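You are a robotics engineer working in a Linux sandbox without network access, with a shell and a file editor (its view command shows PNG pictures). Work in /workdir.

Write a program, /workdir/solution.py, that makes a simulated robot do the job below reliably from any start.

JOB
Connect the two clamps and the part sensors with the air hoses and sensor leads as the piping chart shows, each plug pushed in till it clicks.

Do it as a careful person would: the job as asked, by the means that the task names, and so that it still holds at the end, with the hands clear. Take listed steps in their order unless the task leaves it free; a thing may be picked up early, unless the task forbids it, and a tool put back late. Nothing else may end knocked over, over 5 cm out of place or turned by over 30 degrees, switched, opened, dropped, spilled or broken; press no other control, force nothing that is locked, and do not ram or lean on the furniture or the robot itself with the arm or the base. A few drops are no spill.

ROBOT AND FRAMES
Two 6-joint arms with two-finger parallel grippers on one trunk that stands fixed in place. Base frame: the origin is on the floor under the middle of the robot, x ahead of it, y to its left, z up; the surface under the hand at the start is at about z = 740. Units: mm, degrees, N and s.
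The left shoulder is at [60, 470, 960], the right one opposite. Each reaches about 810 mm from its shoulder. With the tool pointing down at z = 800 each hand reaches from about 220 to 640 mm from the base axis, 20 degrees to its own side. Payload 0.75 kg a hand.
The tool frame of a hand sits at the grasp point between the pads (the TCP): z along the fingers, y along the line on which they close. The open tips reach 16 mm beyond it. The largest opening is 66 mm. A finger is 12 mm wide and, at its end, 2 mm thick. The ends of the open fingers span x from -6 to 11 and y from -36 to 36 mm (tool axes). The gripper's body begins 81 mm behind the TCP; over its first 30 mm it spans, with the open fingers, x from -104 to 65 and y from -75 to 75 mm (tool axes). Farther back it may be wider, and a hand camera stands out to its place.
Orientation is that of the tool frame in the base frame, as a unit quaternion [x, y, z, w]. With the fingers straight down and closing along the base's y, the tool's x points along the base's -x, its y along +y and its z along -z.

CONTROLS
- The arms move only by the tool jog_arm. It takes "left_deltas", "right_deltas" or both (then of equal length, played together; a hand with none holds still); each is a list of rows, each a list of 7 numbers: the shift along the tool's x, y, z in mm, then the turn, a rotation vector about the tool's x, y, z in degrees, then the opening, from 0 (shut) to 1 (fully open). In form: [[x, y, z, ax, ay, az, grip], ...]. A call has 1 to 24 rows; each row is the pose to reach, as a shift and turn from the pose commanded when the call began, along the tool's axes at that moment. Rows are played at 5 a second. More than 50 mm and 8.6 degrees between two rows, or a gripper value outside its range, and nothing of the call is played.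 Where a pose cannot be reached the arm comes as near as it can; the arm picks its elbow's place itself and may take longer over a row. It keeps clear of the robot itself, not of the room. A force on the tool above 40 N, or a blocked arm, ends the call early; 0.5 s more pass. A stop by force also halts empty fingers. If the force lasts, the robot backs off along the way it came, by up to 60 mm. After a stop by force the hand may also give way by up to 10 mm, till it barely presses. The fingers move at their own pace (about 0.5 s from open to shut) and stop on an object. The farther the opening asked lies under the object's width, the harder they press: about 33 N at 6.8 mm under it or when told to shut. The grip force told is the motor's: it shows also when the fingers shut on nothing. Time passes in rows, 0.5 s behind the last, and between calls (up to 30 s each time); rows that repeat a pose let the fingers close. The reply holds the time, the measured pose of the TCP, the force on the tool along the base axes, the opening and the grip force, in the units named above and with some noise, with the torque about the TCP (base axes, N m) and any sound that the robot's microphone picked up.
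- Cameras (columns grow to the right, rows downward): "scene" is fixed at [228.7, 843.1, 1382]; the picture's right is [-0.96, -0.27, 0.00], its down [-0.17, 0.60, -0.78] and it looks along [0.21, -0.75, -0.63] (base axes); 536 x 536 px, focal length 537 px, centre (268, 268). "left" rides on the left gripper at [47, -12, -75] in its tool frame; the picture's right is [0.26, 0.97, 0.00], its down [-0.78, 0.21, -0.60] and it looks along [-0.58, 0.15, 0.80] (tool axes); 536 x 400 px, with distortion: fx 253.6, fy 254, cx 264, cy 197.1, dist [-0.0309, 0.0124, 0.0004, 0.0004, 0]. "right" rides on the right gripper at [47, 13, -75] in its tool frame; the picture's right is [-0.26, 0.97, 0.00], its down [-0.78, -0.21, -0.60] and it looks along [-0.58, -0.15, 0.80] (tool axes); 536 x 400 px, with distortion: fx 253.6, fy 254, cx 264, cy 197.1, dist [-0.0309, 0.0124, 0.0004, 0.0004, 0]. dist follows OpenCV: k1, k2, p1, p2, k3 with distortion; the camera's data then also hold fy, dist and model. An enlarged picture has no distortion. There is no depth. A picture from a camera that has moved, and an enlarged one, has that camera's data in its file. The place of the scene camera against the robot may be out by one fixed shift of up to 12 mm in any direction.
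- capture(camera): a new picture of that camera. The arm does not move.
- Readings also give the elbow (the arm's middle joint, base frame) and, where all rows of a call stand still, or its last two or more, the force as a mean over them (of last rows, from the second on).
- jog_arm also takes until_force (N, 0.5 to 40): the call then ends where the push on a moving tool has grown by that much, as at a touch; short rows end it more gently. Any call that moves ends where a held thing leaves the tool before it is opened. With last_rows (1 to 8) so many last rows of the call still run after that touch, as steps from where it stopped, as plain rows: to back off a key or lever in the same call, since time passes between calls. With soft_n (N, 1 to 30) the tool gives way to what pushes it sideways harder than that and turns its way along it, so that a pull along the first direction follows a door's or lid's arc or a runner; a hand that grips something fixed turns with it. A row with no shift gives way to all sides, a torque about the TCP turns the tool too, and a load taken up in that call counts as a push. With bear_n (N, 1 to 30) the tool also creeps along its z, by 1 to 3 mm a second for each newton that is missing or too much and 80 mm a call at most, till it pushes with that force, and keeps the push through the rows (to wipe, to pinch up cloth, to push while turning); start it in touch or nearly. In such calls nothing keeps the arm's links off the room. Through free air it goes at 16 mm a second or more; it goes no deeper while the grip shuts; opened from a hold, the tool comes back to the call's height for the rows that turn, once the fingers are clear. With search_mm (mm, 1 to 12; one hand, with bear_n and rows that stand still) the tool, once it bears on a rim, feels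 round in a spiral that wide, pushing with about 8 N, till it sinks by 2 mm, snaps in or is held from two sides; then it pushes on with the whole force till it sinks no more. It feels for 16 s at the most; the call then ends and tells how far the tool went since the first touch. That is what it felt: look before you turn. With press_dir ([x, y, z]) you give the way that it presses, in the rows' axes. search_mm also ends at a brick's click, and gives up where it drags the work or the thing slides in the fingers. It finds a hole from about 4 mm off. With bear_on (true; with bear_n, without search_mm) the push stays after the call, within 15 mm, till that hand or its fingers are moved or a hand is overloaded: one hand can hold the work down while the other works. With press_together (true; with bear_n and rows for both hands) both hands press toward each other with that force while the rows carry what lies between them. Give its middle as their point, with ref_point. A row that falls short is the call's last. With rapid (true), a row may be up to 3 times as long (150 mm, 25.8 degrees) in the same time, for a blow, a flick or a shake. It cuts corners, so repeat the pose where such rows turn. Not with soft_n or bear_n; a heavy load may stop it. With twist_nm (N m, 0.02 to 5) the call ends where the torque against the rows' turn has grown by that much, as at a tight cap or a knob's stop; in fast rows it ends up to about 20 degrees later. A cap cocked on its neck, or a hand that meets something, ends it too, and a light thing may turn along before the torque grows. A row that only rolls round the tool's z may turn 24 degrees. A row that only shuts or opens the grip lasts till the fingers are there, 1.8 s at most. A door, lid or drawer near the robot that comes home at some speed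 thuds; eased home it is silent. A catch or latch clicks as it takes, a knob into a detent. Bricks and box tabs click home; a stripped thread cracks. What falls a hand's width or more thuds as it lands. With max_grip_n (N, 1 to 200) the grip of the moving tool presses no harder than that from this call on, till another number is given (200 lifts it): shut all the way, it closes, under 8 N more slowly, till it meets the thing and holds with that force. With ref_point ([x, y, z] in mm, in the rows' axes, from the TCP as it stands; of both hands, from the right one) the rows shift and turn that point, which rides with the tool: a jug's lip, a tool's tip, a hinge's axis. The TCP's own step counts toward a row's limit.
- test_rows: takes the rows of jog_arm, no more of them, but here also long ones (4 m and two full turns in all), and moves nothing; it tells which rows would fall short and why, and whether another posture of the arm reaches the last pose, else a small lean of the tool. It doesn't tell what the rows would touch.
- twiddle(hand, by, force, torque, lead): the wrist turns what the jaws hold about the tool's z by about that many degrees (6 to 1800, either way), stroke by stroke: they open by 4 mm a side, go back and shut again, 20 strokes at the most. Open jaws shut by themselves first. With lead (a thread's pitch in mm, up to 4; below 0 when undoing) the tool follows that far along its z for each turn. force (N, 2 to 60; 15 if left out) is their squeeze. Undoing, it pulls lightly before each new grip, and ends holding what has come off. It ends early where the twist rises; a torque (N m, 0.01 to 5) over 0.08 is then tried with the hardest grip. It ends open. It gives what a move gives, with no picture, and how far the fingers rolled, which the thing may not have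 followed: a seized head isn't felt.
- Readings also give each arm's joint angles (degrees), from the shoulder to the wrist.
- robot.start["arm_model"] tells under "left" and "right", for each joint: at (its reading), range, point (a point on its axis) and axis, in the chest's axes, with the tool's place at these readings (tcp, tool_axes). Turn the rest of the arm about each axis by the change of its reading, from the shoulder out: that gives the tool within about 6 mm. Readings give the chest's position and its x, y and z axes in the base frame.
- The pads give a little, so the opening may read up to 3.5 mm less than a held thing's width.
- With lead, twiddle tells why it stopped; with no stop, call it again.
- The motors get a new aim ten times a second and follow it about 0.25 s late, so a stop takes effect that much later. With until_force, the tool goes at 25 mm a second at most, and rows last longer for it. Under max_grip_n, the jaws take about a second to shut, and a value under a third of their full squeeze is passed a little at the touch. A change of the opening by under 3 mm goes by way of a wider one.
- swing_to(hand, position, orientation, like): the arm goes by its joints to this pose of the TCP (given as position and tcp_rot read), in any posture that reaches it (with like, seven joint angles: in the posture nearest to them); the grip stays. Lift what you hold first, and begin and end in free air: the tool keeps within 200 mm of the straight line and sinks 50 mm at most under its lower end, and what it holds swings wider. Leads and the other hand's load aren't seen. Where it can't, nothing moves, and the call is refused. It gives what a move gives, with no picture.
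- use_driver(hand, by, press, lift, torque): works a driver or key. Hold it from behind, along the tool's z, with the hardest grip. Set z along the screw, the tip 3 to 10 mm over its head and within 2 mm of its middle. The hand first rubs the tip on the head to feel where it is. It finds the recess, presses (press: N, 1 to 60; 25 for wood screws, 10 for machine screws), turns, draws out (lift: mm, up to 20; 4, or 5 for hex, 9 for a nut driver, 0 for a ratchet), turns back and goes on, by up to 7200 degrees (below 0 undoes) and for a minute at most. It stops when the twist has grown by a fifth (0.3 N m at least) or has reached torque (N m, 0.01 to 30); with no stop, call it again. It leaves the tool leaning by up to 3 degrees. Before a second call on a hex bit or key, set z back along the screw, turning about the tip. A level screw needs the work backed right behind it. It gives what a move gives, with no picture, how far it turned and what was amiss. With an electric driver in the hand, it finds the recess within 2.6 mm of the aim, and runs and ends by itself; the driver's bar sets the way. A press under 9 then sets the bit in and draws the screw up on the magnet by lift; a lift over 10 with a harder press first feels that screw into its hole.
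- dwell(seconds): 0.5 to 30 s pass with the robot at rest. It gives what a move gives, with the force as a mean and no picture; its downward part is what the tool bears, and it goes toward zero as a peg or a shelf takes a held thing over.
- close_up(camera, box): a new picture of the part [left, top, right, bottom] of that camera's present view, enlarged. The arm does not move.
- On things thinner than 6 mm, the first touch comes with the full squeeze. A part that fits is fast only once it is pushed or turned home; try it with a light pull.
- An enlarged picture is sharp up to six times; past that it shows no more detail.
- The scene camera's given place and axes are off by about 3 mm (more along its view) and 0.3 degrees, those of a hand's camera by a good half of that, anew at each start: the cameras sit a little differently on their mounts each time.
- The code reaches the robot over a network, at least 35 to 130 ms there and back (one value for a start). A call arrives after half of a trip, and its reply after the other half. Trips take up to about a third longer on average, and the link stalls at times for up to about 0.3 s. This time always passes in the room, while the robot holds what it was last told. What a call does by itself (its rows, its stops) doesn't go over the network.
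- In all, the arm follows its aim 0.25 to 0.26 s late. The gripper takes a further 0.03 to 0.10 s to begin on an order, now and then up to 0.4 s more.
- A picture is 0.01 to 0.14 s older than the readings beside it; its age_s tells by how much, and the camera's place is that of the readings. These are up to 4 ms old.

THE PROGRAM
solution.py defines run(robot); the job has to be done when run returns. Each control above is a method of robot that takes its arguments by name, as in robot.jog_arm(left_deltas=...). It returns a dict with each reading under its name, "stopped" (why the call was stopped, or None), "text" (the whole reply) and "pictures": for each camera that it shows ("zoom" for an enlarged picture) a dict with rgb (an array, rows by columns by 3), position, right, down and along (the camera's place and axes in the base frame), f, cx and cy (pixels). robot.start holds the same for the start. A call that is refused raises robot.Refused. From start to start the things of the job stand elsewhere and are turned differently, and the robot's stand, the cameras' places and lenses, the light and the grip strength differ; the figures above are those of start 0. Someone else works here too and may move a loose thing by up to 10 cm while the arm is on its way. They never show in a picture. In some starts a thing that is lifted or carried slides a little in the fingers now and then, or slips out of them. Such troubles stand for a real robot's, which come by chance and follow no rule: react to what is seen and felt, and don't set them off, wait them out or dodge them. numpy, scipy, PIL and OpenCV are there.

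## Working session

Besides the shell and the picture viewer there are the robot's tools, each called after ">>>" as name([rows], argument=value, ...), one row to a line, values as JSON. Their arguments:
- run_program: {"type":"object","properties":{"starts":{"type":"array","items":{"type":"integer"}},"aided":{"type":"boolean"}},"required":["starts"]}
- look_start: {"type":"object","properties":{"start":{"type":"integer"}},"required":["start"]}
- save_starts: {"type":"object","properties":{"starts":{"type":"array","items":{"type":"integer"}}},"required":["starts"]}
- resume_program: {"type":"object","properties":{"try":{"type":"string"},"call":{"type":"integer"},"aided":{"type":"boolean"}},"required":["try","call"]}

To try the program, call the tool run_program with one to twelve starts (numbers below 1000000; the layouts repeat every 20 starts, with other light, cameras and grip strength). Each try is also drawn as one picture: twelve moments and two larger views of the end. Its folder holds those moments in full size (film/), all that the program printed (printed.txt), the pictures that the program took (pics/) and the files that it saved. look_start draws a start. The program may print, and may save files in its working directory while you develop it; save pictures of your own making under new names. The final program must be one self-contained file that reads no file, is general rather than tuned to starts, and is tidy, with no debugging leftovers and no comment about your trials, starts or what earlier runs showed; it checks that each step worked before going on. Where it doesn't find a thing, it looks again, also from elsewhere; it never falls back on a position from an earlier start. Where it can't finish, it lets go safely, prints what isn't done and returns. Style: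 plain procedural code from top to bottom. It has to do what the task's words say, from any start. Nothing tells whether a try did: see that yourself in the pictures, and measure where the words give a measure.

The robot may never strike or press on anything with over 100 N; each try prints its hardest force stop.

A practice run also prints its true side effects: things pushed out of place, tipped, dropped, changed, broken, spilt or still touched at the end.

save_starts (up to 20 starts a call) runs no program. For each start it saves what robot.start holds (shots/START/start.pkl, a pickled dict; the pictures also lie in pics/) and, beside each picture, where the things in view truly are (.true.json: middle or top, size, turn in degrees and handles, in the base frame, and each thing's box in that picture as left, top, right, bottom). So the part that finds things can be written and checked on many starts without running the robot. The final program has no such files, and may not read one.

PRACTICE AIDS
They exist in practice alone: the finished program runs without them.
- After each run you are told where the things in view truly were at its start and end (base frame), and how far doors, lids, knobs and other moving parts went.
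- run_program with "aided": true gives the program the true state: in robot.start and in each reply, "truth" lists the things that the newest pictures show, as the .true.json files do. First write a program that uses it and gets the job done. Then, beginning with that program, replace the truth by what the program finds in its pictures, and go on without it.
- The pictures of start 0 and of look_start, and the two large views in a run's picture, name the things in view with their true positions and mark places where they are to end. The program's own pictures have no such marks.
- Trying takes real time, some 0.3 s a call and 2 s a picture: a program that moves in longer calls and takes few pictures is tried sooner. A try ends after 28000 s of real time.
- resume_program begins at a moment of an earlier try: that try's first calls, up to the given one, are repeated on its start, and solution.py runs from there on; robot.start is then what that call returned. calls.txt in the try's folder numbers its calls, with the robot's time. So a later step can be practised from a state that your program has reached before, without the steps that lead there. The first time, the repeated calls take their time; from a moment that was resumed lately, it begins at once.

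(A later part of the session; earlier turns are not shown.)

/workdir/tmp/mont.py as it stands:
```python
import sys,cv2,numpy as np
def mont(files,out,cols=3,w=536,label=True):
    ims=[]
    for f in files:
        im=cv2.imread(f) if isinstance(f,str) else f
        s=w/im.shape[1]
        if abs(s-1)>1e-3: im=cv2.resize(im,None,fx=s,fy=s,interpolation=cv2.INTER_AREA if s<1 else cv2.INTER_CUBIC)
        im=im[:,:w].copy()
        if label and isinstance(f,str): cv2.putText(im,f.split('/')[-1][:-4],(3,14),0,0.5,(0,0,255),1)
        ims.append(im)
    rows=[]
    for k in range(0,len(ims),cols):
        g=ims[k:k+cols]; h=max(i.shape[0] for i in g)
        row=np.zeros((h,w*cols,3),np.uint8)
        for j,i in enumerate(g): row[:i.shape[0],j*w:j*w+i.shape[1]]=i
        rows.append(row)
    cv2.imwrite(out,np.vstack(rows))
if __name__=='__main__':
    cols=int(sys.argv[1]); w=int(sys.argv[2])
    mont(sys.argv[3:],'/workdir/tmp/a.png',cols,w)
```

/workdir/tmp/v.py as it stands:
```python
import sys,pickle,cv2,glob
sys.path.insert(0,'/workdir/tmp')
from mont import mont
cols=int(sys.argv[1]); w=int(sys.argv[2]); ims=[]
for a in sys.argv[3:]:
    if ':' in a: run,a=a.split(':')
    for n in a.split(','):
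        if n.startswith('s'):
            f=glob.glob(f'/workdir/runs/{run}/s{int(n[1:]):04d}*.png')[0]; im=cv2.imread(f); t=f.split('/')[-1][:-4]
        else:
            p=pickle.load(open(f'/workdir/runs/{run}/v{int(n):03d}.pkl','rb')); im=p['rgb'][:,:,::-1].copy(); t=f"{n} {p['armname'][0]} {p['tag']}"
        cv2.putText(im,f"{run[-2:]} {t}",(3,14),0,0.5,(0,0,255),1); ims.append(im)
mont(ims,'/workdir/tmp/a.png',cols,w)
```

>>> run_program(starts=[0,1,2,7,9,12], aided=true)

```text
start 0: the program did not end by itself; ended at 437 s after 272 calls; force stops 0; side effects: none; picture: runs/021_start0/film.png
truly, at the start (base frame, mm): blue air hose middle [259.0, 287.0, 744.0]; blue hose plug middle [262.0, 462.0, 748.0], turned -80.0 degrees; blue hose plug middle [256.0, 112.0, 748.0], turned -119.0 degrees; black air hose middle [296.0, 238.0, 744.0]; black hose plug middle [302.0, 413.0, 748.0], turned -129.0 degrees; black hose plug middle [290.0, 63.0, 748.0], turned -74.0 degrees; yellow sensor lead middle [387.0, 290.0, 744.0]; yellow sensor plug middle [372.0, 469.0, 748.0], turned -180.0 degrees; yellow sensor plug middle [407.0, 113.0, 748.0], turned -17.0 degrees; yellow sensor lead middle [403.0, 198.0, 744.0]; yellow sensor plug middle [411.0, 377.0, 748.0], turned -109.0 degrees; yellow sensor plug middle [393.0, 20.0, 748.0], turned -88.0 degrees; blue air hose middle [249.0, -128.0, 744.0]; blue hose plug middle [233.0, 46.0, 748.0], turned -75.0 degrees; blue hose plug middle [265.0, -302.0, 748.0], turned -110.0 degrees; black air hose middle [279.0, -212.0, 744.0]
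truly, at the end (base frame, mm): blue air hose middle [259.0, 287.0, 744.0]; blue hose plug middle [262.0, 462.0, 748.0], turned -80.0 degrees; blue hose plug middle [256.0, 112.0, 748.0], turned -119.0 degrees; black air hose middle [296.0, 238.0, 744.0]; black hose plug middle [302.0, 413.0, 748.0], turned -129.0 degrees; black hose plug middle [290.0, 63.0, 748.0], turned -74.0 degrees; yellow sensor lead middle [549.0, 81.0, 894.0]; yellow sensor plug middle [552.0, 162.0, 803.0], turned -1.0 degrees; yellow sensor plug middle [552.0, 18.0, 803.0], turned -150.0 degrees; yellow sensor lead middle [518.0, 159.0, 880.0]; yellow sensor plug middle [472.0, 265.0, 803.0], turned 0.0 degrees; yellow sensor plug middle [552.0, 54.0, 804.0], turned 149.0 degrees; blue air hose middle [249.0, -128.0, 744.0]; blue hose plug middle [233.0, 46.0, 748.0], turned -75.0 degrees; blue hose plug middle [265.0, -302.0, 748.0], turned -110.0 degrees; black air hose middle [279.0, -212.0, 744.0]
left PART to B: the fingers closed to 0.0 mm, not on the plug alone
left PART to B: the left arm did not get to its place
right PART to C: the right arm was stopped: stopped in row 6 (right hand): the held thing left the tool; the commanded pose is now the measured one
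WATCHDOG

start 1: the program did not end by itself; ended at 451 s after 267 calls; force stops 0; side effects: cl yellow line7 a is still touched; picture: runs/021_start1/film.png
truly, at the start (base frame, mm): blue air hose middle [300.0, 79.0, 744.0]; blue hose plug middle [314.0, 254.0, 748.0], turned -83.0 degrees; blue hose plug middle [287.0, -95.0, 748.0], turned -122.0 degrees; black air hose middle [351.0, 46.0, 744.0]; black hose plug middle [361.0, 221.0, 748.0], turned -131.0 degrees; black hose plug middle [341.0, -129.0, 748.0], turned -75.0 degrees; yellow sensor lead middle [422.0, 142.0, 744.0]; yellow sensor plug middle [390.0, 318.0, 748.0], turned -115.0 degrees; yellow sensor plug middle [458.0, -34.0, 748.0], turned -77.0 degrees; yellow sensor lead middle [451.0, 51.0, 744.0]; yellow sensor plug middle [442.0, -128.0, 748.0], turned -83.0 degrees; blue air hose middle [299.0, -402.0, 744.0]; blue hose plug middle [308.0, -227.0, 748.0], turned -82.0 degrees; blue hose plug middle [291.0, -577.0, 748.0], turned -121.0 degrees; black air hose middle [359.0, -381.0, 744.0]; black hose plug middle [362.0, -206.0, 748.0], turned -128.0 degrees
truly, at the end (base frame, mm): blue air hose middle [300.0, 79.0, 744.0]; blue hose plug middle [314.0, 254.0, 748.0], turned -83.0 degrees; blue hose plug middle [287.0, -95.0, 748.0], turned -122.0 degrees; black air hose middle [351.0, 46.0, 744.0]; black hose plug middle [361.0, 221.0, 748.0], turned -131.0 degrees; black hose plug middle [341.0, -129.0, 748.0], turned -75.0 degrees; yellow sensor lead middle [614.0, -60.0, 895.0]; yellow sensor plug middle [603.0, 12.0, 803.0], turned -15.0 degrees; yellow sensor plug middle [603.0, -132.0, 803.0], turned 150.0 degrees; yellow sensor lead middle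 [568.0, 9.0, 880.0]; yellow sensor plug middle [522.0, 115.0, 803.0], turned -2.0 degrees; yellow sensor plug middle [602.0, -96.0, 803.0], turned 139.0 degrees; blue air hose middle [299.0, -402.0, 744.0]; blue hose plug middle [291.0, -577.0, 748.0], turned -121.0 degrees; black air hose middle [359.0, -381.0, 744.0]; black hose plug middle [362.0, -206.0, 748.0], turned -128.0 degrees
WATCHDOG

start 2: the program did not end by itself; ended at 441 s after 227 calls; force stops 0; side effects: none; picture: runs/021_start2/film.png
truly, at the start (base frame, mm): blue air hose middle [313.0, 334.0, 744.0]; blue hose plug middle [319.0, 509.0, 748.0], turned -81.0 degrees; blue hose plug middle [308.0, 159.0, 748.0], turned -120.0 degrees; black air hose middle [507.0, 339.0, 781.0]; black hose plug middle [467.0, 500.0, 750.0], turned -76.0 degrees; black hose plug middle [610.0, 205.0, 798.0], turned -7.0 degrees; yellow sensor lead middle [400.0, 284.0, 744.0]; yellow sensor plug middle [400.0, 463.0, 748.0], turned -106.0 degrees; yellow sensor plug middle [399.0, 105.0, 748.0], turned -73.0 degrees; yellow sensor lead middle [457.0, 257.0, 744.0]; yellow sensor plug middle [462.0, 436.0, 748.0], turned -115.0 degrees; yellow sensor plug middle [455.0, 78.0, 748.0], turned -25.0 degrees; blue air hose middle [290.0, -136.0, 744.0]; blue hose plug middle [299.0, 38.0, 748.0], turned -82.0 degrees; blue hose plug middle [280.0, -311.0, 748.0], turned -121.0 degrees; black air hose middle [342.0, -193.0, 744.0]
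truly, at the end (base frame, mm): blue air hose middle [313.0, 334.0, 744.0]; blue hose plug middle [319.0, 509.0, 748.0], turned -81.0 degrees; blue hose plug middle [308.0, 159.0, 748.0], turned -120.0 degrees; black air hose middle [505.0, 335.0, 780.0]; black hose plug middle [434.0, 488.0, 750.0], turned -75.0 degrees; black hose plug middle [627.0, 219.0, 790.0], turned 1.0 degrees; yellow sensor lead middle [617.0, 135.0, 892.0]; yellow sensor plug middle [602.0, 212.0, 803.0], turned 0.0 degrees; yellow sensor plug middle [602.0, 68.0, 803.0], turned 121.0 degrees; yellow sensor lead middle [494.0, 333.0, 808.0]; yellow sensor plug middle [354.0, 360.0, 749.0], turned -112.0 degrees; yellow sensor plug middle [523.0, 315.0, 803.0], turned -171.0 degrees; blue air hose middle [290.0, -136.0, 744.0]; blue hose plug middle [299.0, 38.0, 748.0], turned -82.0 degrees; blue hose plug middle [280.0, -311.0, 748.0], turned -121.0 degrees; black air hose middle [342.0, -193.0, 744.0]
left ARM to A: no plug for it shows within reach
left ARM to A: no plug for it shows within reach
WATCHDOG

start 7: the program did not end by itself; ended at 477 s after 156 calls; force stops 0; side effects: none; picture: runs/021_start7/film.png
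truly, at the start (base frame, mm): blue air hose middle [295.0, 161.0, 744.0]; blue hose plug middle [299.0, 336.0, 748.0], turned -80.0 degrees; blue hose plug middle [291.0, -14.0, 748.0], turned -120.0 degrees; black air hose middle [350.0, 117.0, 744.0]; black hose plug middle [356.0, 292.0, 748.0], turned -129.0 degrees; black hose plug middle [345.0, -58.0, 748.0], turned -73.0 degrees; yellow sensor lead middle [396.0, 122.0, 744.0]; yellow sensor plug middle [396.0, 301.0, 748.0], turned -105.0 degrees; yellow sensor plug middle [396.0, -57.0, 748.0], turned -74.0 degrees; yellow sensor lead middle [461.0, 167.0, 744.0]; yellow sensor plug middle [450.0, 346.0, 748.0], turned -102.0 degrees; yellow sensor plug middle [473.0, -12.0, 748.0], turned -69.0 degrees; blue air hose middle [284.0, -255.0, 744.0]; blue hose plug middle [287.0, -80.0, 748.0], turned -80.0 degrees; blue hose plug middle [282.0, -430.0, 748.0], turned -119.0 degrees; black air hose middle [341.0, -359.0, 744.0]
truly, at the end (base frame, mm): blue air hose middle [295.0, 161.0, 744.0]; blue hose plug middle [299.0, 336.0, 748.0], turned -80.0 degrees; blue hose plug middle [291.0, -14.0, 748.0], turned -120.0 degrees; black air hose middle [350.0, 117.0, 744.0]; black hose plug middle [356.0, 292.0, 748.0], turned -129.0 degrees; black hose plug middle [345.0, -58.0, 748.0], turned -73.0 degrees; yellow sensor lead middle [396.0, 122.0, 744.0]; yellow sensor plug middle [396.0, 301.0, 748.0], turned -105.0 degrees; yellow sensor plug middle [396.0, -57.0, 748.0], turned -74.0 degrees; yellow sensor lead middle [563.0, -2.0, 811.0]; yellow sensor plug middle [602.0, 62.0, 803.0], turned -12.0 degrees; yellow sensor plug middle [429.0, -23.0, 748.0], turned -174.0 degrees; blue air hose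 middle [284.0, -255.0, 744.0]; blue hose plug middle [287.0, -80.0, 748.0], turned -80.0 degrees; blue hose plug middle [282.0, -430.0, 748.0], turned -119.0 degrees; black air hose middle [341.0, -359.0, 744.0]
left PART to B: no plug for it shows within reach
left PART to B: no plug for it shows within reach
left PART to B: no plug for it shows within reach
WATCHDOG

start 9: the program did not end by itself; ended at 448 s after 251 calls; force stops 0; side effects: none; picture: runs/021_start9/film.png
truly, at the start (base frame, mm): blue air hose middle [284.0, 94.0, 744.0]; blue hose plug middle [290.0, 269.0, 748.0], turned -81.0 degrees; blue hose plug middle [277.0, -81.0, 748.0], turned -120.0 degrees; black air hose middle [342.0, 107.0, 744.0]; black hose plug middle [339.0, 282.0, 748.0], turned -126.0 degrees; black hose plug middle [345.0, -68.0, 748.0], turned -71.0 degrees; yellow sensor lead middle [386.0, 113.0, 744.0]; yellow sensor plug middle [378.0, 292.0, 748.0], turned -103.0 degrees; yellow sensor plug middle [395.0, -65.0, 748.0], turned -70.0 degrees; yellow sensor lead middle [460.0, 177.0, 744.0]; yellow sensor plug middle [482.0, 354.0, 748.0], turned 106.0 degrees; yellow sensor plug middle [462.0, -2.0, 748.0], turned 91.0 degrees; blue air hose middle [290.0, -348.0, 744.0]; blue hose plug middle [294.0, -173.0, 748.0], turned -80.0 degrees; blue hose plug middle [286.0, -522.0, 748.0], turned -119.0 degrees; black air hose middle [452.0, -423.0, 746.0]
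truly, at the end (base frame, mm): blue air hose middle [284.0, 94.0, 744.0]; blue hose plug middle [290.0, 269.0, 748.0], turned -81.0 degrees; blue hose plug middle [277.0, -81.0, 748.0], turned -120.0 degrees; black air hose middle [342.0, 107.0, 744.0]; black hose plug middle [339.0, 282.0, 748.0], turned -126.0 degrees; black hose plug middle [345.0, -68.0, 748.0], turned -71.0 degrees; yellow sensor lead middle [608.0, -5.0, 895.0]; yellow sensor plug middle [602.0, 62.0, 803.0], turned 69.0 degrees; yellow sensor plug middle [603.0, -82.0, 803.0], turned -153.0 degrees; yellow sensor lead middle [567.0, 60.0, 880.0]; yellow sensor plug middle [522.0, 165.0, 803.0], turned -10.0 degrees; yellow sensor plug middle [601.0, -47.0, 803.0], turned -161.0 degrees; blue air hose middle [290.0, -348.0, 744.0]; blue hose plug middle [294.0, -173.0, 748.0], turned -80.0 degrees; blue hose plug middle [286.0, -522.0, 748.0], turned -119.0 degrees; black air hose middle [443.0, -407.0, 746.0]
WATCHDOG

start 12: the program did not end by itself; ended at 454 s after 269 calls; force stops 0; side effects: none; picture: runs/021_start12/film.png
truly, at the start (base frame, mm): blue air hose middle [312.0, 175.0, 744.0]; blue hose plug middle [307.0, 350.0, 748.0], turned -77.0 degrees; blue hose plug middle [316.0, 0.0, 748.0], turned -117.0 degrees; black air hose middle [353.0, 172.0, 744.0]; black hose plug middle [353.0, 347.0, 748.0], turned -126.0 degrees; black hose plug middle [353.0, -3.0, 748.0], turned -74.0 degrees; yellow sensor lead middle [471.0, 236.0, 744.0]; yellow sensor plug middle [456.0, 57.0, 748.0], turned -78.0 degrees; yellow sensor lead middle [427.0, 218.0, 744.0]; yellow sensor plug middle [437.0, 397.0, 748.0], turned -109.0 degrees; yellow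 sensor plug middle [418.0, 40.0, 748.0], turned -76.0 degrees; blue air hose middle [316.0, -340.0, 744.0]; blue hose plug middle [310.0, -165.0, 748.0], turned -77.0 degrees; blue hose plug middle [323.0, -515.0, 748.0], turned -116.0 degrees; black air hose middle [278.0, -217.0, 744.0]; black hose plug middle [278.0, -43.0, 748.0], turned -127.0 degrees
truly, at the end (base frame, mm): blue air hose middle [312.0, 175.0, 744.0]; blue hose plug middle [307.0, 350.0, 748.0], turned -77.0 degrees; blue hose plug middle [316.0, 0.0, 748.0], turned -117.0 degrees; black air hose middle [353.0, 172.0, 744.0]; black hose plug middle [353.0, 347.0, 748.0], turned -126.0 degrees; black hose plug middle [353.0, -3.0, 748.0], turned -74.0 degrees; yellow sensor lead middle [571.0, 111.0, 880.0]; yellow sensor plug middle [523.0, 215.0, 803.0], turned 0.0 degrees; yellow sensor plug middle [602.0, 4.0, 803.0], turned 143.0 degrees; yellow sensor lead middle [608.0, 37.0, 895.0]; yellow sensor plug middle [602.0, 112.0, 803.0], turned 2.0 degrees; yellow sensor plug middle [602.0, -32.0, 803.0], turned 103.0 degrees; blue air hose middle [316.0, -340.0, 744.0]; blue hose plug middle [310.0, -165.0, 748.0], turned -77.0 degrees; blue hose plug middle [323.0, -515.0, 748.0], turned -116.0 degrees; black air hose middle [278.0, -217.0, 744.0]
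WATCHDOG
```

```bash
cd /workdir; for s in 0 1 2 7 9 12; do echo == $s; grep -h "TAKE\|SEATED\|TROUBLE" runs/021_start$s/log.txt | cut -c1-170; done; grep -h "INSERT\|bear\|inch\|SEATED" runs/021_start1/log.txt | cut -c1-150 | head -70
```

```text
== 0
[c32 v12 69s] TAKE left PART [-141, 482, 8] [-0.1, 0.99, -0.03] cost 2.2 left 56.0 [-0.0, 0.03, 1.0] t 70.4
[c55 v16 117s] SEATED left PART t 104.2
[c63 v18 130s] TAKE B [-103, 96, 9] [-0.97, 0.13, -0.21] cost 9.6 left 62.0 [-0.11, 0.52, 0.85] t 117.2
[c69 v19 147s] TROUBLE Trouble('the fingers closed to 0.0 mm, not on the plug alone')
[c74 v19 161s] TROUBLE Trouble('the left arm did not get to its place')
[c81 v21 175s] TAKE B [-115, 116, 10] [-0.94, 0.33, -0.01] cost 7.6 left 68.0 [-0.01, 0.0, 1.0] t 147.6
[c101 v25 230s] SEATED B t 176.8
[c108 v27 244s] TAKE right PART [-109, -382, 6] [0.4, -0.89, -0.22] cost 1.8 right 56.0 [0.09, -0.2, 0.98] t 191.7
[c117 v29 259s] TROUBLE Trouble('the right arm was stopped: stopped in row 6 (right hand): the held thing left the tool; the commanded pose is now the measured one')
[c125 v31 270s] TAKE right PART [-215, -477, 9] [-0.28, -0.96, 0.0] cost 1.9 right 56.0 [0.0, 0.0, 1.0] t 212.2
[c147 v35 316s] SEATED right PART t 241.4
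[c155 v37 330s] TAKE C [-116, -93, 8] [-0.96, -0.1, -0.27] cost 2.1 right 62.0 [-0.25, -0.13, 0.96] t 254.6
[c174 v41 375s] SEATED C t 281.2
[c181 v43 390s] TAKE left ARM [-100, 386, 8] [0.18, 0.97, -0.16] cost 1.6 left 56.0 [0.03, 0.15, 0.99] t 296.2
[c203 v47 438s] SEATED left ARM t 324.8
[c211 v49 451s] TAKE A [-116, 21, 10] [-0.6, -0.67, -0.44] cost 1.8 left 62.0 [-0.37, -0.26, 0.89] t 336.9
[c232 v54 490s] SEATED A t 364.8
[c240 v56 505s] TAKE right ARM [-112, -385, 6] [0.3, -0.95, -0.06] cost 1.9 right 56.0 [0.02, -0.06, 1.0] t 384.6
[c262 v60 544s] SEATED right ARM t 417.7
[c271 v62 559s] TAKE D [-183, -38, 10] [-0.69, 0.61, -0.39] cost 1.4 right 56.0 [-0.29, 0.26, 0.92] t 435.1
== 1
[c40 v15 97s] TAKE left PART [-173, 480, 10] [-0.17, 0.98, 0.03] cost 2.2 left 56.0 [0.01, -0.03, 1.0] t 91.1
[c62 v19 147s] SEATED left PART t 129.8
[c70 v21 165s] TAKE B [-129, 53, 9] [-0.78, -0.49, -0.39] cost 2.1 right 62.0 [-0.33, -0.21, 0.92] t 147.5
[c91 v25 212s] SEATED B t 180.7
[c98 v27 229s] TAKE right PART [-168, -450, 9] [0.03, -1.0, -0.04] cost 2.1 right 62.0 [0.0, -0.04, 1.0] t 193.2
[c121 v31 281s] SEATED right PART t 227.3
[c129 v33 299s] TAKE C [-175, 17, 11] [-0.73, 0.5, -0.47] cost 1.7 right 62.0 [-0.39, 0.27, 0.88] t 242.6
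[c150 v37 340s] SEATED C t 271.4
[c157 v39 355s] TAKE left ARM [-103, 391, 9] [0.06, 1.0, -0.06] cost 1.9 left 62.0 [0.0, 0.06, 1.0] t 285.9
[c179 v43 400s] SEATED left ARM t 315.0
[c189 v45 421s] TAKE A [-135, 36, 11] [-0.61, -0.57, -0.56] cost 1.7 right 56.0 [-0.47, -0.3, 0.83] t 335.9
[c211 v49 466s] SEATED A t 368.6
[c217 v51 476s] TAKE right ARM [-84, -457, 10] [0.17, -0.98, -0.03] cost 1.7 right 56.0 [0.01, -0.03, 1.0] t 380.1
[c241 v55 517s] SEATED right ARM t 414.1
[c249 v57 529s] TAKE D [-107, -50, 10] [-0.74, 0.55, -0.38] cost 3.5 right 62.0 [-0.47, -0.03, 0.88] t 426.1
== 2
[c31 v12 66s] TAKE left PART [-161, 427, 8] [0.04, 1.0, -0.05] cost 1.9 left 56.0 [0.0, 0.05, 1.0] t 68.2
[c52 v16 109s] SEATED left PART t 96.3
[c61 v18 129s] TAKE B [-173, 41, 8] [-0.87, -0.45, -0.18] cost 1.2 left 56.0 [-0.16, -0.08, 0.98] t 114.9
[c80 v22 170s] SEATED B t 141.9
[c87 v24 183s] TAKE right PART [-189, -350, 9] [0.06, -1.0, -0.02] cost 1.7 right 56.0 [0.0, -0.02, 1.0] t 156.4
[c108 v29 232s] SEATED right PART t 185.4
[c116 v31 252s] TAKE C [-158, 25, 8] [-0.87, 0.37, -0.32] cost 2.6 left 62.0 [-0.25, 0.22, 0.94] t 204.2
[c137 v35 294s] SEATED C t 235.9
[c148 v39 317s] TAKE left ARM [-105, 15, 8] [0.04, -1.0, -0.02] cost 1.9 left 56.0 [-0.1, -0.03, 0.99] t 256.0
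[c169 v43 372s] SEATED left ARM t 285.4
[c192 v52 450s] TROUBLE Trouble('no plug for it shows within reach')
[c211 v61 510s] TROUBLE Trouble('no plug for it shows within reach')
== 7
[c42 v16 117s] TAKE left PART [-111, 460, 11] [-0.0, 1.0, 0.06] cost 1.8 left 56.0 [0.0, -0.06, 1.0] t 105.7
[c61 v20 161s] SEATED left PART t 139.0
[c86 v29 264s] TROUBLE Trouble('no plug for it shows within reach')
[c110 v38 377s] TROUBLE Trouble('no plug for it shows within reach')
[c137 v47 495s] TROUBLE Trouble('no plug for it shows within reach')
== 9
[c38 v15 99s] TAKE B [-166, 21, 9] [0.09, -1.0, -0.02] cost 3.5 right 62.0 [-0.2, -0.04, 0.98] t 93.5
[c57 v19 142s] SEATED B t 126.1
[c65 v21 162s] TAKE left PART [-121, 246, 8] [-0.64, 0.73, -0.23] cost 2.4 left 62.0 [-0.23, 0.11, 0.97] t 145.2
[c85 v25 208s] SEATED left PART t 178.6
[c98 v30 247s] TAKE right PART [-191, -58, 10] [0.04, 1.0, -0.0] cost 2.1 right 56.0 [0.0, 0.0, 1.0] t 206.0
[c123 v35 305s] SEATED right PART t 247.3
[c131 v37 320s] TAKE C [-141, -360, 10] [-0.74, -0.56, -0.37] cost 2.0 right 62.0 [-0.3, -0.23, 0.93] t 260.2
[c152 v41 368s] SEATED C t 290.5
[c163 v44 388s] TAKE left ARM [-77, 466, 9] [0.22, 0.97, -0.02] cost 1.8 left 56.0 [0.01, 0.02, 1.0] t 310.6
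[c184 v48 435s] SEATED left ARM t 340.4
[c193 v50 455s] TAKE A [-90, 21, 12] [-0.41, -0.66, -0.63] cost 7.5 right 62.0 [-0.84, -0.01, 0.55] t 359.9
[c213 v54 490s] SEATED A t 388.7
[c220 v56 501s] TAKE right ARM [-65, -449, 10] [0.18, -0.98, 0.02] cost 2.1 right 62.0 [-0.11, -0.0, 0.99] t 401.1
[c244 v60 549s] SEATED right ARM t 435.8
== 12
[c31 v12 67s] TAKE left PART [-123, 460, 9] [0.09, 1.0, -0.01] cost 1.8 left 56.0 [0.0, 0.01, 1.0] t 69.7
[c53 v16 115s] SEATED left PART t 100.7
[c61 v19 136s] TAKE B [-152, -24, 11] [-0.78, -0.46, -0.43] cost 1.6 right 56.0 [-0.37, -0.22, 0.9] t 117.6
[c85 v24 193s] SEATED B t 156.1
[c92 v26 205s] TAKE right PART [-176, -384, 9] [-0.02, -1.0, -0.03] cost 2.0 right 56.0 [0.0, -0.03, 1.0] t 168.7
[c118 v31 260s] SEATED right PART t 206.4
[c126 v33 277s] TAKE C [-141, 13, 10] [-0.89, 0.26, -0.39] cost 2.0 right 62.0 [-0.4, 0.01, 0.92] t 220.5
[c146 v37 322s] SEATED C t 254.0
[c153 v39 337s] TAKE left ARM [-77, 476, 8] [0.14, 0.98, -0.14] cost 1.7 left 56.0 [0.02, 0.14, 0.99] t 269.3
[c175 v43 385s] SEATED left ARM t 299.1
[c183 v45 401s] TAKE A [-98, 46, 11] [-0.57, -0.47, -0.67] cost 2.9 left 56.0 [-0.69, -0.17, 0.71] t 313.1
[c205 v50 444s] SEATED A t 346.9
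[c218 v55 473s] TAKE right ARM [-59, -458, 6] [0.52, -0.85, -0.06] cost 1.8 right 62.0 [0.03, -0.05, 1.0] t 375.8
[c239 v59 511s] SEATED right ARM t 406.3
[c247 v61 524s] TAKE D [-97, -20, 12] [-0.5, 0.62, -0.6] cost 3.2 right 62.0 [-0.6, 0.25, 0.76] t 419.2
[c268 v65 559s] SEATED D t 452.4
[c51 v17 130s] INSERT left PART t 119.5
[c54 v18 134s]    inch 5 tip [0.3, 0.9, 5.3] tilt [0.0, 0.1] F [-1.4, 1.7, 2.6]
[c56 v19 137s]    inch 3 tip [-0.9, -1.6, 3.0] tilt [-0.0, -0.3] F [-0.6, 1.3, 2.4]
[c57 v19 138s]    inch 2 tip [-0.7, -0.1, 0.6] tilt [0.7, 0.0] F [1.0, -1.7, 1.8]
[c58 v19 139s]    inch 1.5 tip [-0.9, 0.3, 0.2] tilt [0.7, 0.5] F [-3.1, 5.3, 2.1]
[c59 v19 141s]    bear 5 [0.0, -0.0, -1.5] tip [1.0, -0.3, -2.8] tilt [0.4, 0.4] F [-11.0, 11.4, 7.1]
[c60 v19 143s]    bear 9.0 [-0.8, 0.3, -4.0] tip [0.9, -0.5, -5.2] tilt [0.6, -0.1] F [0.4, -0.6, 7.0]
[c61 v19 146s]    bear 9.0 [-1.5, 0.6, -10.0] tip [0.8, -0.6, -9.9] tilt [0.3, 0.3] F [3.4, -0.6, 9.7]
[c62 v19 147s] SEATED left PART t 129.8
[c81 v23 195s] INSERT B t 171.0
[c84 v24 200s]    inch 5 tip [0.3, -0.9, 3.8] tilt [0.2, -0.6] F [-4.9, -4.6, 2.6]
[c86 v25 203s]    inch 3 tip [1.3, 0.9, 5.2] tilt [1.0, 0.8] F [-1.9, -1.4, 2.3]
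[c87 v25 204s]    inch 2 tip [-0.5, -0.4, 1.3] tilt [0.3, 0.7] F [-4.5, -4.0, 2.2]
[c88 v25 207s]    bear 5 [0.0, 0.0, -1.5] tip [-0.1, 0.3, -3.3] tilt [0.2, 0.0] F [-9.1, -7.4, 6.5]
[c89 v25 209s]    bear 9.0 [0.1, -0.2, -4.0] tip [1.2, 0.6, -6.0] tilt [0.1, -0.0] F [-8.9, -4.2, 10.5]
[c90 v25 211s]    bear 9.0 [-0.9, -0.7, -10.0] tip [1.1, 0.3, -10.3] tilt [0.2, -0.1] F [3.3, 2.4, 11.6]
[c91 v25 212s] SEATED B t 180.7
[c110 v29 260s] INSERT right PART t 216.8
[c113 v30 265s]    inch 5 tip [0.3, -1.1, 5.8] tilt [-0.1, -0.3] F [-3.5, -2.1, 3.3]
[c115 v31 268s]    inch 3 tip [0.5, 1.6, 3.4] tilt [0.4, 0.3] F [-3.0, -0.5, 2.9]
[c116 v31 269s]    inch 2 tip [-0.1, -1.1, 0.9] tilt [0.1, -0.1] F [-5.0, -2.2, 2.7]
[c117 v31 271s]    inch 1.5 tip [0.5, -0.3, 1.6] tilt [0.3, -0.2] F [-3.1, -1.2, 3.3]
[c118 v31 274s]    bear 5 [-0.0, 0.0, -1.5] tip [0.4, 0.2, -3.1] tilt [0.4, 0.1] F [-6.8, -2.0, 6.2]
[c119 v31 276s]    bear 9.0 [-0.3, -0.1, -4.0] tip [1.0, -0.0, -6.1] tilt [0.8, 0.0] F [-9.9, -2.4, 12.1]
[c120 v31 279s]    bear 9.1 [-1.1, -0.1, -10.0] tip [0.7, -0.1, -9.9] tilt [0.0, -0.3] F [1.7, 0.2, 9.7]
[c121 v31 281s] SEATED right PART t 227.3
[c138 v35 321s] INSERT C t 260.1
[c141 v36 326s]    inch 5 tip [0.5, -0.3, 4.6] tilt [-0.3, -0.0] F [-4.4, -2.6, 3.0]
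[c143 v37 329s]    inch 3 tip [0.7, 0.5, 4.5] tilt [0.1, 0.7] F [-2.3, -1.9, 2.9]
[c144 v37 330s]    inch 2 tip [0.6, 0.6, 2.9] tilt [0.1, 0.2] F [-3.5, -0.9, 1.9]
[c145 v37 331s]    inch 1.5 tip [0.7, 0.7, 2.7] tilt [0.2, 0.1] F [-1.1, -1.3, 1.9]
[c146 v37 332s]    inch 1.5 tip [-0.5, -0.9, -0.3] tilt [-0.4, -0.0] F [-0.8, 0.0, 1.4]
[c147 v37 334s]    bear 5 [0.0, 0.0, -1.5] tip [0.6, -0.3, -3.2] tilt [0.4, -0.2] F [-7.3, -5.4, 6.8]
[c148 v37 336s]    bear 9.0 [-0.4, 0.2, -4.0] tip [1.0, 0.1, -5.6] tilt [0.6, 0.1] F [-6.0, -3.2, 9.1]
[c149 v37 339s]    bear 9.0 [-1.3, 0.2, -10.0] tip [0.8, -0.2, -10.0] tilt [0.3, -0.7] F [1.5, -0.4, 10.1]
[c150 v37 340s] SEATED C t 271.4
[c168 v41 381s] INSERT left ARM t 304.7
[c171 v42 387s]    inch 5 tip [-0.3, 0.1, 5.3] tilt [-0.1, -0.0] F [-2.7, 4.3, 3.0]
[c173 v43 390s]    inch 3 tip [0.9, -0.4, 4.2] tilt [0.3, -0.3] F [-2.8, 2.9, 2.5]
[c174 v43 391s]    inch 2 tip [0.8, -0.1, 2.4] tilt [-0.0, -0.1] F [-2.5, 3.1, 2.0]
[c175 v43 392s]    inch 1.5 tip [0.3, 0.3, 1.2] tilt [-0.1, 0.0] F [-2.4, 3.4, 2.0]
[c176 v43 395s]    bear 5 [-0.0, -0.0, -1.5] tip [-0.3, -0.2, -3.0] tilt [0.0, 0.3] F [-4.5, 4.2, 6.2]
[c177 v43 397s]    bear 9.0 [0.3, 0.1, -4.0] tip [0.3, -0.5, -5.7] tilt [0.5, -0.0] F [-6.3, 3.0, 11.4]
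[c178 v43 399s]    bear 9.0 [-0.0, 0.5, -10.0] tip [-0.1, -0.1, -10.2] tilt [-0.0, 0.5] F [1.0, 0.4, 10.1]
[c179 v43 400s] SEATED left ARM t 315.0
[c199 v47 450s] INSERT A t 357.0
[c202 v48 454s]    inch 5 tip [0.1, -0.6, 5.0] tilt [-1.0, 0.1] F [-4.1, -4.4, 2.3]
[c204 v49 456s]    inch 3 tip [-0.8, -0.6, 3.2] tilt [-0.8, 0.3] F [-6.2, -6.3, 2.5]
[c205 v49 458s]    inch 2 tip [0.6, 0.7, 2.3] tilt [-0.3, 0.2] F [-6.7, -7.2, 3.2]
[c206 v49 459s]    inch 1.5 tip [0.8, 0.9, 2.3] tilt [-0.5, -0.3] F [-3.7, -2.7, 1.6]
[c207 v49 460s]    inch 1.5 tip [0.3, -0.2, 1.9] tilt [-0.6, -0.3] F [-3.3, -2.9, 2.6]
[c208 v49 462s]    bear 5 [-0.0, 0.0, -1.5] tip [0.2, 0.0, -3.1] tilt [0.1, 0.1] F [0.4, 1.0, 4.5]
[c209 v49 463s]    bear 9.0 [-0.1, -0.0, -4.0] tip [0.6, 0.3, -5.5] tilt [0.5, -0.2] F [-7.7, -7.6, 10.0]
[c210 v49 465s]    bear 9.0 [-0.6, -0.2, -10.0] tip [0.2, 0.2, -10.8] tilt [0.1, -0.3] F [-2.2, -2.0, 13.3]
[c211 v49 466s] SEATED A t 368.6
[c229 v53 500s] INSERT right ARM t 402.9
[c232 v54 504s]    inch 5 tip [-0.7, -0.7, 5.3] tilt [-0.2, -0.0] F [0.6, 1.2, 2.8]
[c234 v55 507s]    inch 3 tip [-1.1, -1.1, 1.9] tilt [-0.2, -0.1] F [0.3, 0.3, 3.3]
[c235 v55 508s]    inch 2 tip [0.1, -1.5, 1.7] tilt [0.3, -0.2] F [0.2, 0.5, 3.0]
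[c236 v55 509s]    inch 1.5 tip [0.6, 0.9, 2.0] tilt [0.5, -0.0] F [1.2, 1.4, 2.0]
[c237 v55 510s]    inch 1.5 tip [-1.1, -0.7, 0.5] tilt [0.4, 0.2] F [2.2, -0.8, 2.4]
[c238 v55 512s]    bear 5 [0.0, 0.0, -1.5] tip [-0.1, -0.3, -4.2] tilt [0.2, -0.2] F [-10.7, -2.9, 9.5]
[c239 v55 514s]    bear 9.0 [0.1, 0.2, -4.0] tip [1.1, -0.2, -6.2] tilt [0.6, 0.3] F [-12.1, -3.0, 12.7]
[c240 v55 516s]    bear 9.2 [-0.8, 0.4, -10.0] tip [1.2, -0.2, -10.5] tilt [0.4, 0.1] F [-3.3, -2.3, 11.7]
[c241 v55 517s] SEATED right ARM t 414.1
[c260 v59 552s] INSERT D t 446.0
[c263 v60 557s]    inch 5 tip [-0.3, 0.8, 6.1] tilt [0.3, 0.1] F [-3.1, -1.7, 3.2]
[c265 v61 559s]    inch 3 tip [0.1, -0.8, 2.3] tilt [0.5, 0.1] F [-5.1, -3.7, 2.6]
[c266 v61 560s]    inch 2 tip [0.9, 0.1, 2.7] tilt [1.0, -0.1] F [-3.3, -2.1, 3.5]
```

```bash
cd /workdir; sed -n '/c55 v16/,/c81 v21/p' runs/021_start0/log.txt | cut -c1-200; sed -n '/c108 v27/,/c125 v31/p' runs/021_start0/log.txt | cut -c1-200; ls runs/021_start0/*.png; python3 tmp/v.py 3 520 021_start0:s63,19,s70,28,29,s118
```

```text
[c55 v16 117s] SEATED left PART t 104.2
[c57 v16 120s]   drive left [381.0, 164.0, 856.0] len 162 err [0.6, 0.7, 1.3] dq [0.03, -0.09, -0.16, -0.48, -0.28, 0.43] q [-63.0, 23.0, 123.0, -90.0, -48.0, 44.0] F [4.0, -5.0, -4.2]
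[c59 v16 123s]   swing left [-43.0, -5.0, 126.0, -74.0, 7.0, 14.0] dq [-0.2, 0.3, 1.2, -2.2, 0.0, 2.2]
[c60 v16 125s]   drive left [343.0, 92.0, 1000.0] len 165 err [0.4, 3.0, -4.0] dq [-0.05, 0.08, 0.49, 0.85, -0.01, 0.05] q [-45.0, 26.0, 67.0, -18.0, 92.0, -75.0] F [-6.1, 6.4, -2.6]
[c61 v17 126s]   sight left rims 138 True moved [0.08, -0.03, 0.16] [-0.1, -0.5, -0.5] 0.1s
[c62 v17 127s]   drive left [283.0, 12.0, 1000.0] len 103 err [-0.7, 0.5, -0.8] dq [-0.11, -0.15, 0.41, 0.14, -0.18, -0.42] q [-64.0, 32.0, 55.0, 0.0, 93.0, -95.0] F [-4.5, 9.2, -2.5]
[c63 v18 129s]   sight left rims 232 True moved [-0.01, 0.15, 0.11] [0.9, -0.2, 0.5] 0.1s
[c63 v18 130s] LINES yellow [17, 18] 1.6s
[c63 v18 130s]      0  0.85 S [-92, -114, 9] [0.33, 0.94, -0.02] tr 6.1
[c63 v18 130s]      1  0.84 S [-199, -9, 9] [-0.03, 1.0, -0.04] tr 7.0
[c63 v18 130s]      2  0.83 S [-103, 96, 9] [-0.97, 0.13, -0.21] tr 7.8 mate 4 [16.4  1.2]
[c63 v18 130s]      3  0.73 - [-122, 9, 11] [0.17, -0.85, -0.5] tr 10.1
[c63 v18 130s]      4 left PART 1.0 - [40, 162, 52] [-0.0, -0.0, -1.0] tr 9.8 mate 2 [16.4  1.2]
[c63 v18 130s] TAKE B [-103, 96, 9] [-0.97, 0.13, -0.21] cost 9.6 left 62.0 [-0.11, 0.52, 0.85] t 117.2
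[c65 v18 135s]   drive left [442.0, 117.0, 797.0] len 278 err [2.1, 0.4, 16.9] dq [0.48, -1.39, -0.48, -0.64, 1.86, -0.43] q [-31.0, 48.0, 69.0, -34.0, 73.0, 1.0] F [-2.4, 7.1, 23.4]
[c66 v19 137s]   near (array([1.1, 0.9, 0.5]), 7) 0.2s
[c66 v19 137s]   room 11.0
[c67 v19 141s]   drive left [431.0, 107.0, 778.0] len 40 err [1.1, -3.7, -4.2] dq [-0.55, 0.49, -0.34, 0.54, -1.17, 0.1] q [-34.0, 48.0, 76.0, -33.0, 60.0, 6.0] F [5.0, -3.2, 6.0]
[c68 v19 144s]   drive left [426.0, 100.0, 762.0] len 13 err [3.7, -3.9, 5.8] dq [0.15, -0.47, -0.05, -1.2, -0.58, 0.69] q [-35.0, 49.0, 76.0, -35.0, 59.0, 7.0] F [-3.7, 4.4, 18.6]
[c69 v19 147s] TROUBLE Trouble('the fingers closed to 0.0 mm, not on the plug alone')
[c72 v19 156s]   drive left [441.0, 112.0, 809.0] len 45 err [-7.5, 2.9, -18.3] dq [0.26, -0.06, 4.82, -3.52, -4.9, 4.81] q [-32.0, 44.0, 81.0, -38.0, 59.0, 11.0] F [8.9, -8.5, -6.7]
[c74 v19 161s] TROUBLE Trouble('the left arm did not get to its place')
[c76 v19 163s]   swing left [-60.0, 25.0, 78.0, 37.0, 79.0, 81.0] dq [-0.0, 0.4, 0.3, -0.6, -0.1, 0.3]
[c77 v19 164s]   drive left [374.0, 112.0, 1000.0] len 32 err [0.7, 2.7, -13.3] dq [0.1, 1.45, 0.53, 0.37, 0.27, -0.08] q [-64.0, 25.0, 78.0, 39.0, 84.0, 80.0] F [1.6, -0.7, -3.7]
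[c78 v20 165s]   sight left rims 244 True moved [-0.02, -0.09, -0.02] [-0.6, -0.4, 0.6] 0.1s
[c80 v20 171s]   drive left [314.0, 32.0, 1000.0] len 104 err [0.2, 1.7, -1.2] dq [-0.11, 0.05, 0.01, 0.66, 0.31, -0.44] q [-52.0, 32.0, 57.0, -19.0, 94.0, -83.0] F [-3.6, 4.5, -0.3]
[c81 v21 172s]   sight left rims 241 True moved [-0.03, 0.02, 0.02] [0.1, -0.0, -0.3] 0.1s
[c108 v27 242s]   sight right rims 0 False moved [0.0, 0.0, -0.0] [0.0, -0.0, 0.0] 0.0s
[c108 v27 244s] LINES yellow [26, 27] 1.3s
[c108 v27 244s]      0  0.76 S [-109, -382, 6] [0.4, -0.89, -0.22] tr 13.6
[c108 v27 244s]      1  0.75 S [-216, -478, 7] [-0.34, -0.94, -0.04] tr 14.0 mate 2 [28.1  0. ]
[c108 v27 244s]      2  0.68 - [-92, -116, 11] [0.31, 0.95, 0.07] tr 14.1 mate 1 [28.1  0. ]
[c108 v27 244s]      3  0.47 - [-122, 9, 12] [0.27, 0.13, -0.95] tr 7.0
[c108 v27 244s]      4  0.25 - [-57, -245, 50] [0.34, 0.88, -0.33] tr 3.3
[c108 v27 244s] TAKE right PART [-109, -382, 6] [0.4, -0.89, -0.22] cost 1.8 right 56.0 [0.09, -0.2, 0.98] t 191.7
[c110 v27 248s]   drive right [380.0, -343.0, 799.0] len 230 err [-1.2, -1.9, -4.7] dq [-0.06, 0.64, 0.31, -0.52, -0.51, 0.26] q [34.0, 21.0, 121.0, -30.0, 46.0, -58.0] F [0.6, 1.2, 2.3]
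[c111 v28 249s]   near (array([-2.1, -0.9,  3.1]), 15) 0.2s
[c112 v28 251s]   drive right [382.0, -336.0, 796.0] len 9 err [-0.4, -1.3, -0.9] dq [-0.09, 0.33, -0.21, 0.1, 0.47, -0.27] q [37.0, 26.0, 116.0, -33.0, 55.0, -46.0] F [-2.9, -3.4, 2.3]
[c113 v29 252s]   near (array([-0. ,  0. , -0.2]), 0) 0.2s
[c113 v29 252s]   room 23.0
[c114 v29 253s]   drive right [385.0, -349.0, 772.0] len 26 err [1.6, 2.6, 0.0] dq [0.16, 0.12, -0.37, 0.04, -0.09, -0.08] q [36.0, 29.0, 116.0, -36.0, 50.0, -44.0] F [1.6, 1.8, 2.4]
[c115 v29 255s]   drive right [388.0, -357.0, 756.0] len 19 err [0.1, 0.6, 0.7] dq [0.09, -0.26, 0.28, -0.3, -0.35, 0.32] q [34.0, 31.0, 117.0, -38.0, 47.0, -42.0] F [-0.9, 1.0, 5.0]
[c117 v29 259s]   reply jog_arm stopped in row 6 (right hand): the held thing left the tool; the commanded pose is now the measured one | heard None []
[c117 v29 259s] TROUBLE Trouble('the right arm was stopped: stopped in row 6 (right hand): the held thing left the tool; the commanded pose is now the measured one')
[c119 v29 260s]   swing right [35.0, 23.0, 118.0, -37.0, 51.0, -46.0] dq [0.1, 1.2, 0.2, -0.0, -0.1, -0.0]
[c121 v29 263s]   drive right [380.0, -337.0, 837.0] len 45 err [0.2, -0.1, 2.1] dq [-0.2, -0.38, -0.07, 0.41, 0.14, -0.35] q [37.0, 19.0, 116.0, -30.0, 60.0, -50.0] F [-0.5, -1.4, -4.0]
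[c122 v29 265s]   drive right [326.0, -367.0, 1000.0] len 172 err [-1.0, 0.3, 1.4] dq [0.09, -0.31, 0.03, 0.12, 0.12, 0.27] q [33.0, -7.0, 111.0, -17.0, 87.0, -54.0] F [4.9, 4.1, 0.4]
[c123 v30 266s]   sight right rims 304 True moved [-0.11, 0.03, 0.0] [0.4, -0.1, 1.2] 0.1s
[c124 v30 267s]   drive right [266.0, -287.0, 1000.0] len 99 err [1.3, -0.8, -1.5] dq [-0.22, 0.24, 0.09, -0.15, -0.17, -0.06] q [56.0, 5.0, 104.0, -21.0, 103.0, -33.0] F [-2.6, -5.4, -2.1]
[c125 v31 268s]   sight right rims 16 False moved [-0.0, 0.0, -0.0] [0.0, 0.0, 0.0] 0.0s
runs/021_start0/film.png
runs/021_start0/s0033_take.png
runs/021_start0/s0064_take.png
runs/021_start0/s0070_trouble.png
runs/021_start0/s0075_trouble.png
runs/021_start0/s0082_take.png
runs/021_start0/s0109_take.png
runs/021_start0/s0118_trouble.png
runs/021_start0/s0126_take.png
runs/021_start0/s0156_take.png
runs/021_start0/s0182_take.png
runs/021_start0/s0212_take.png
runs/021_start0/s0241_take.pngTraceback (most recent call last):
  File "/workdir/tmp/v.py", line 9, in <module>
    f=glob.glob(f'/workdir/runs/{run}/s{int(n[1:]):04d}*.png')[0]; im=cv2.imread(f); t=f.split('/')[-1][:-4]
      ~~~~~~~~~~~~~~~~~~~~~~~~~~~~~~~~~~~~~~~~~~~~~~~~~~~~~~~~^^^
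IndexError: list index out of range
```

```bash
cd /workdir; python3 tmp/v.py 3 520 021_start0:s64,19,s70,29,s118,s241
```

```text
(no output)
```

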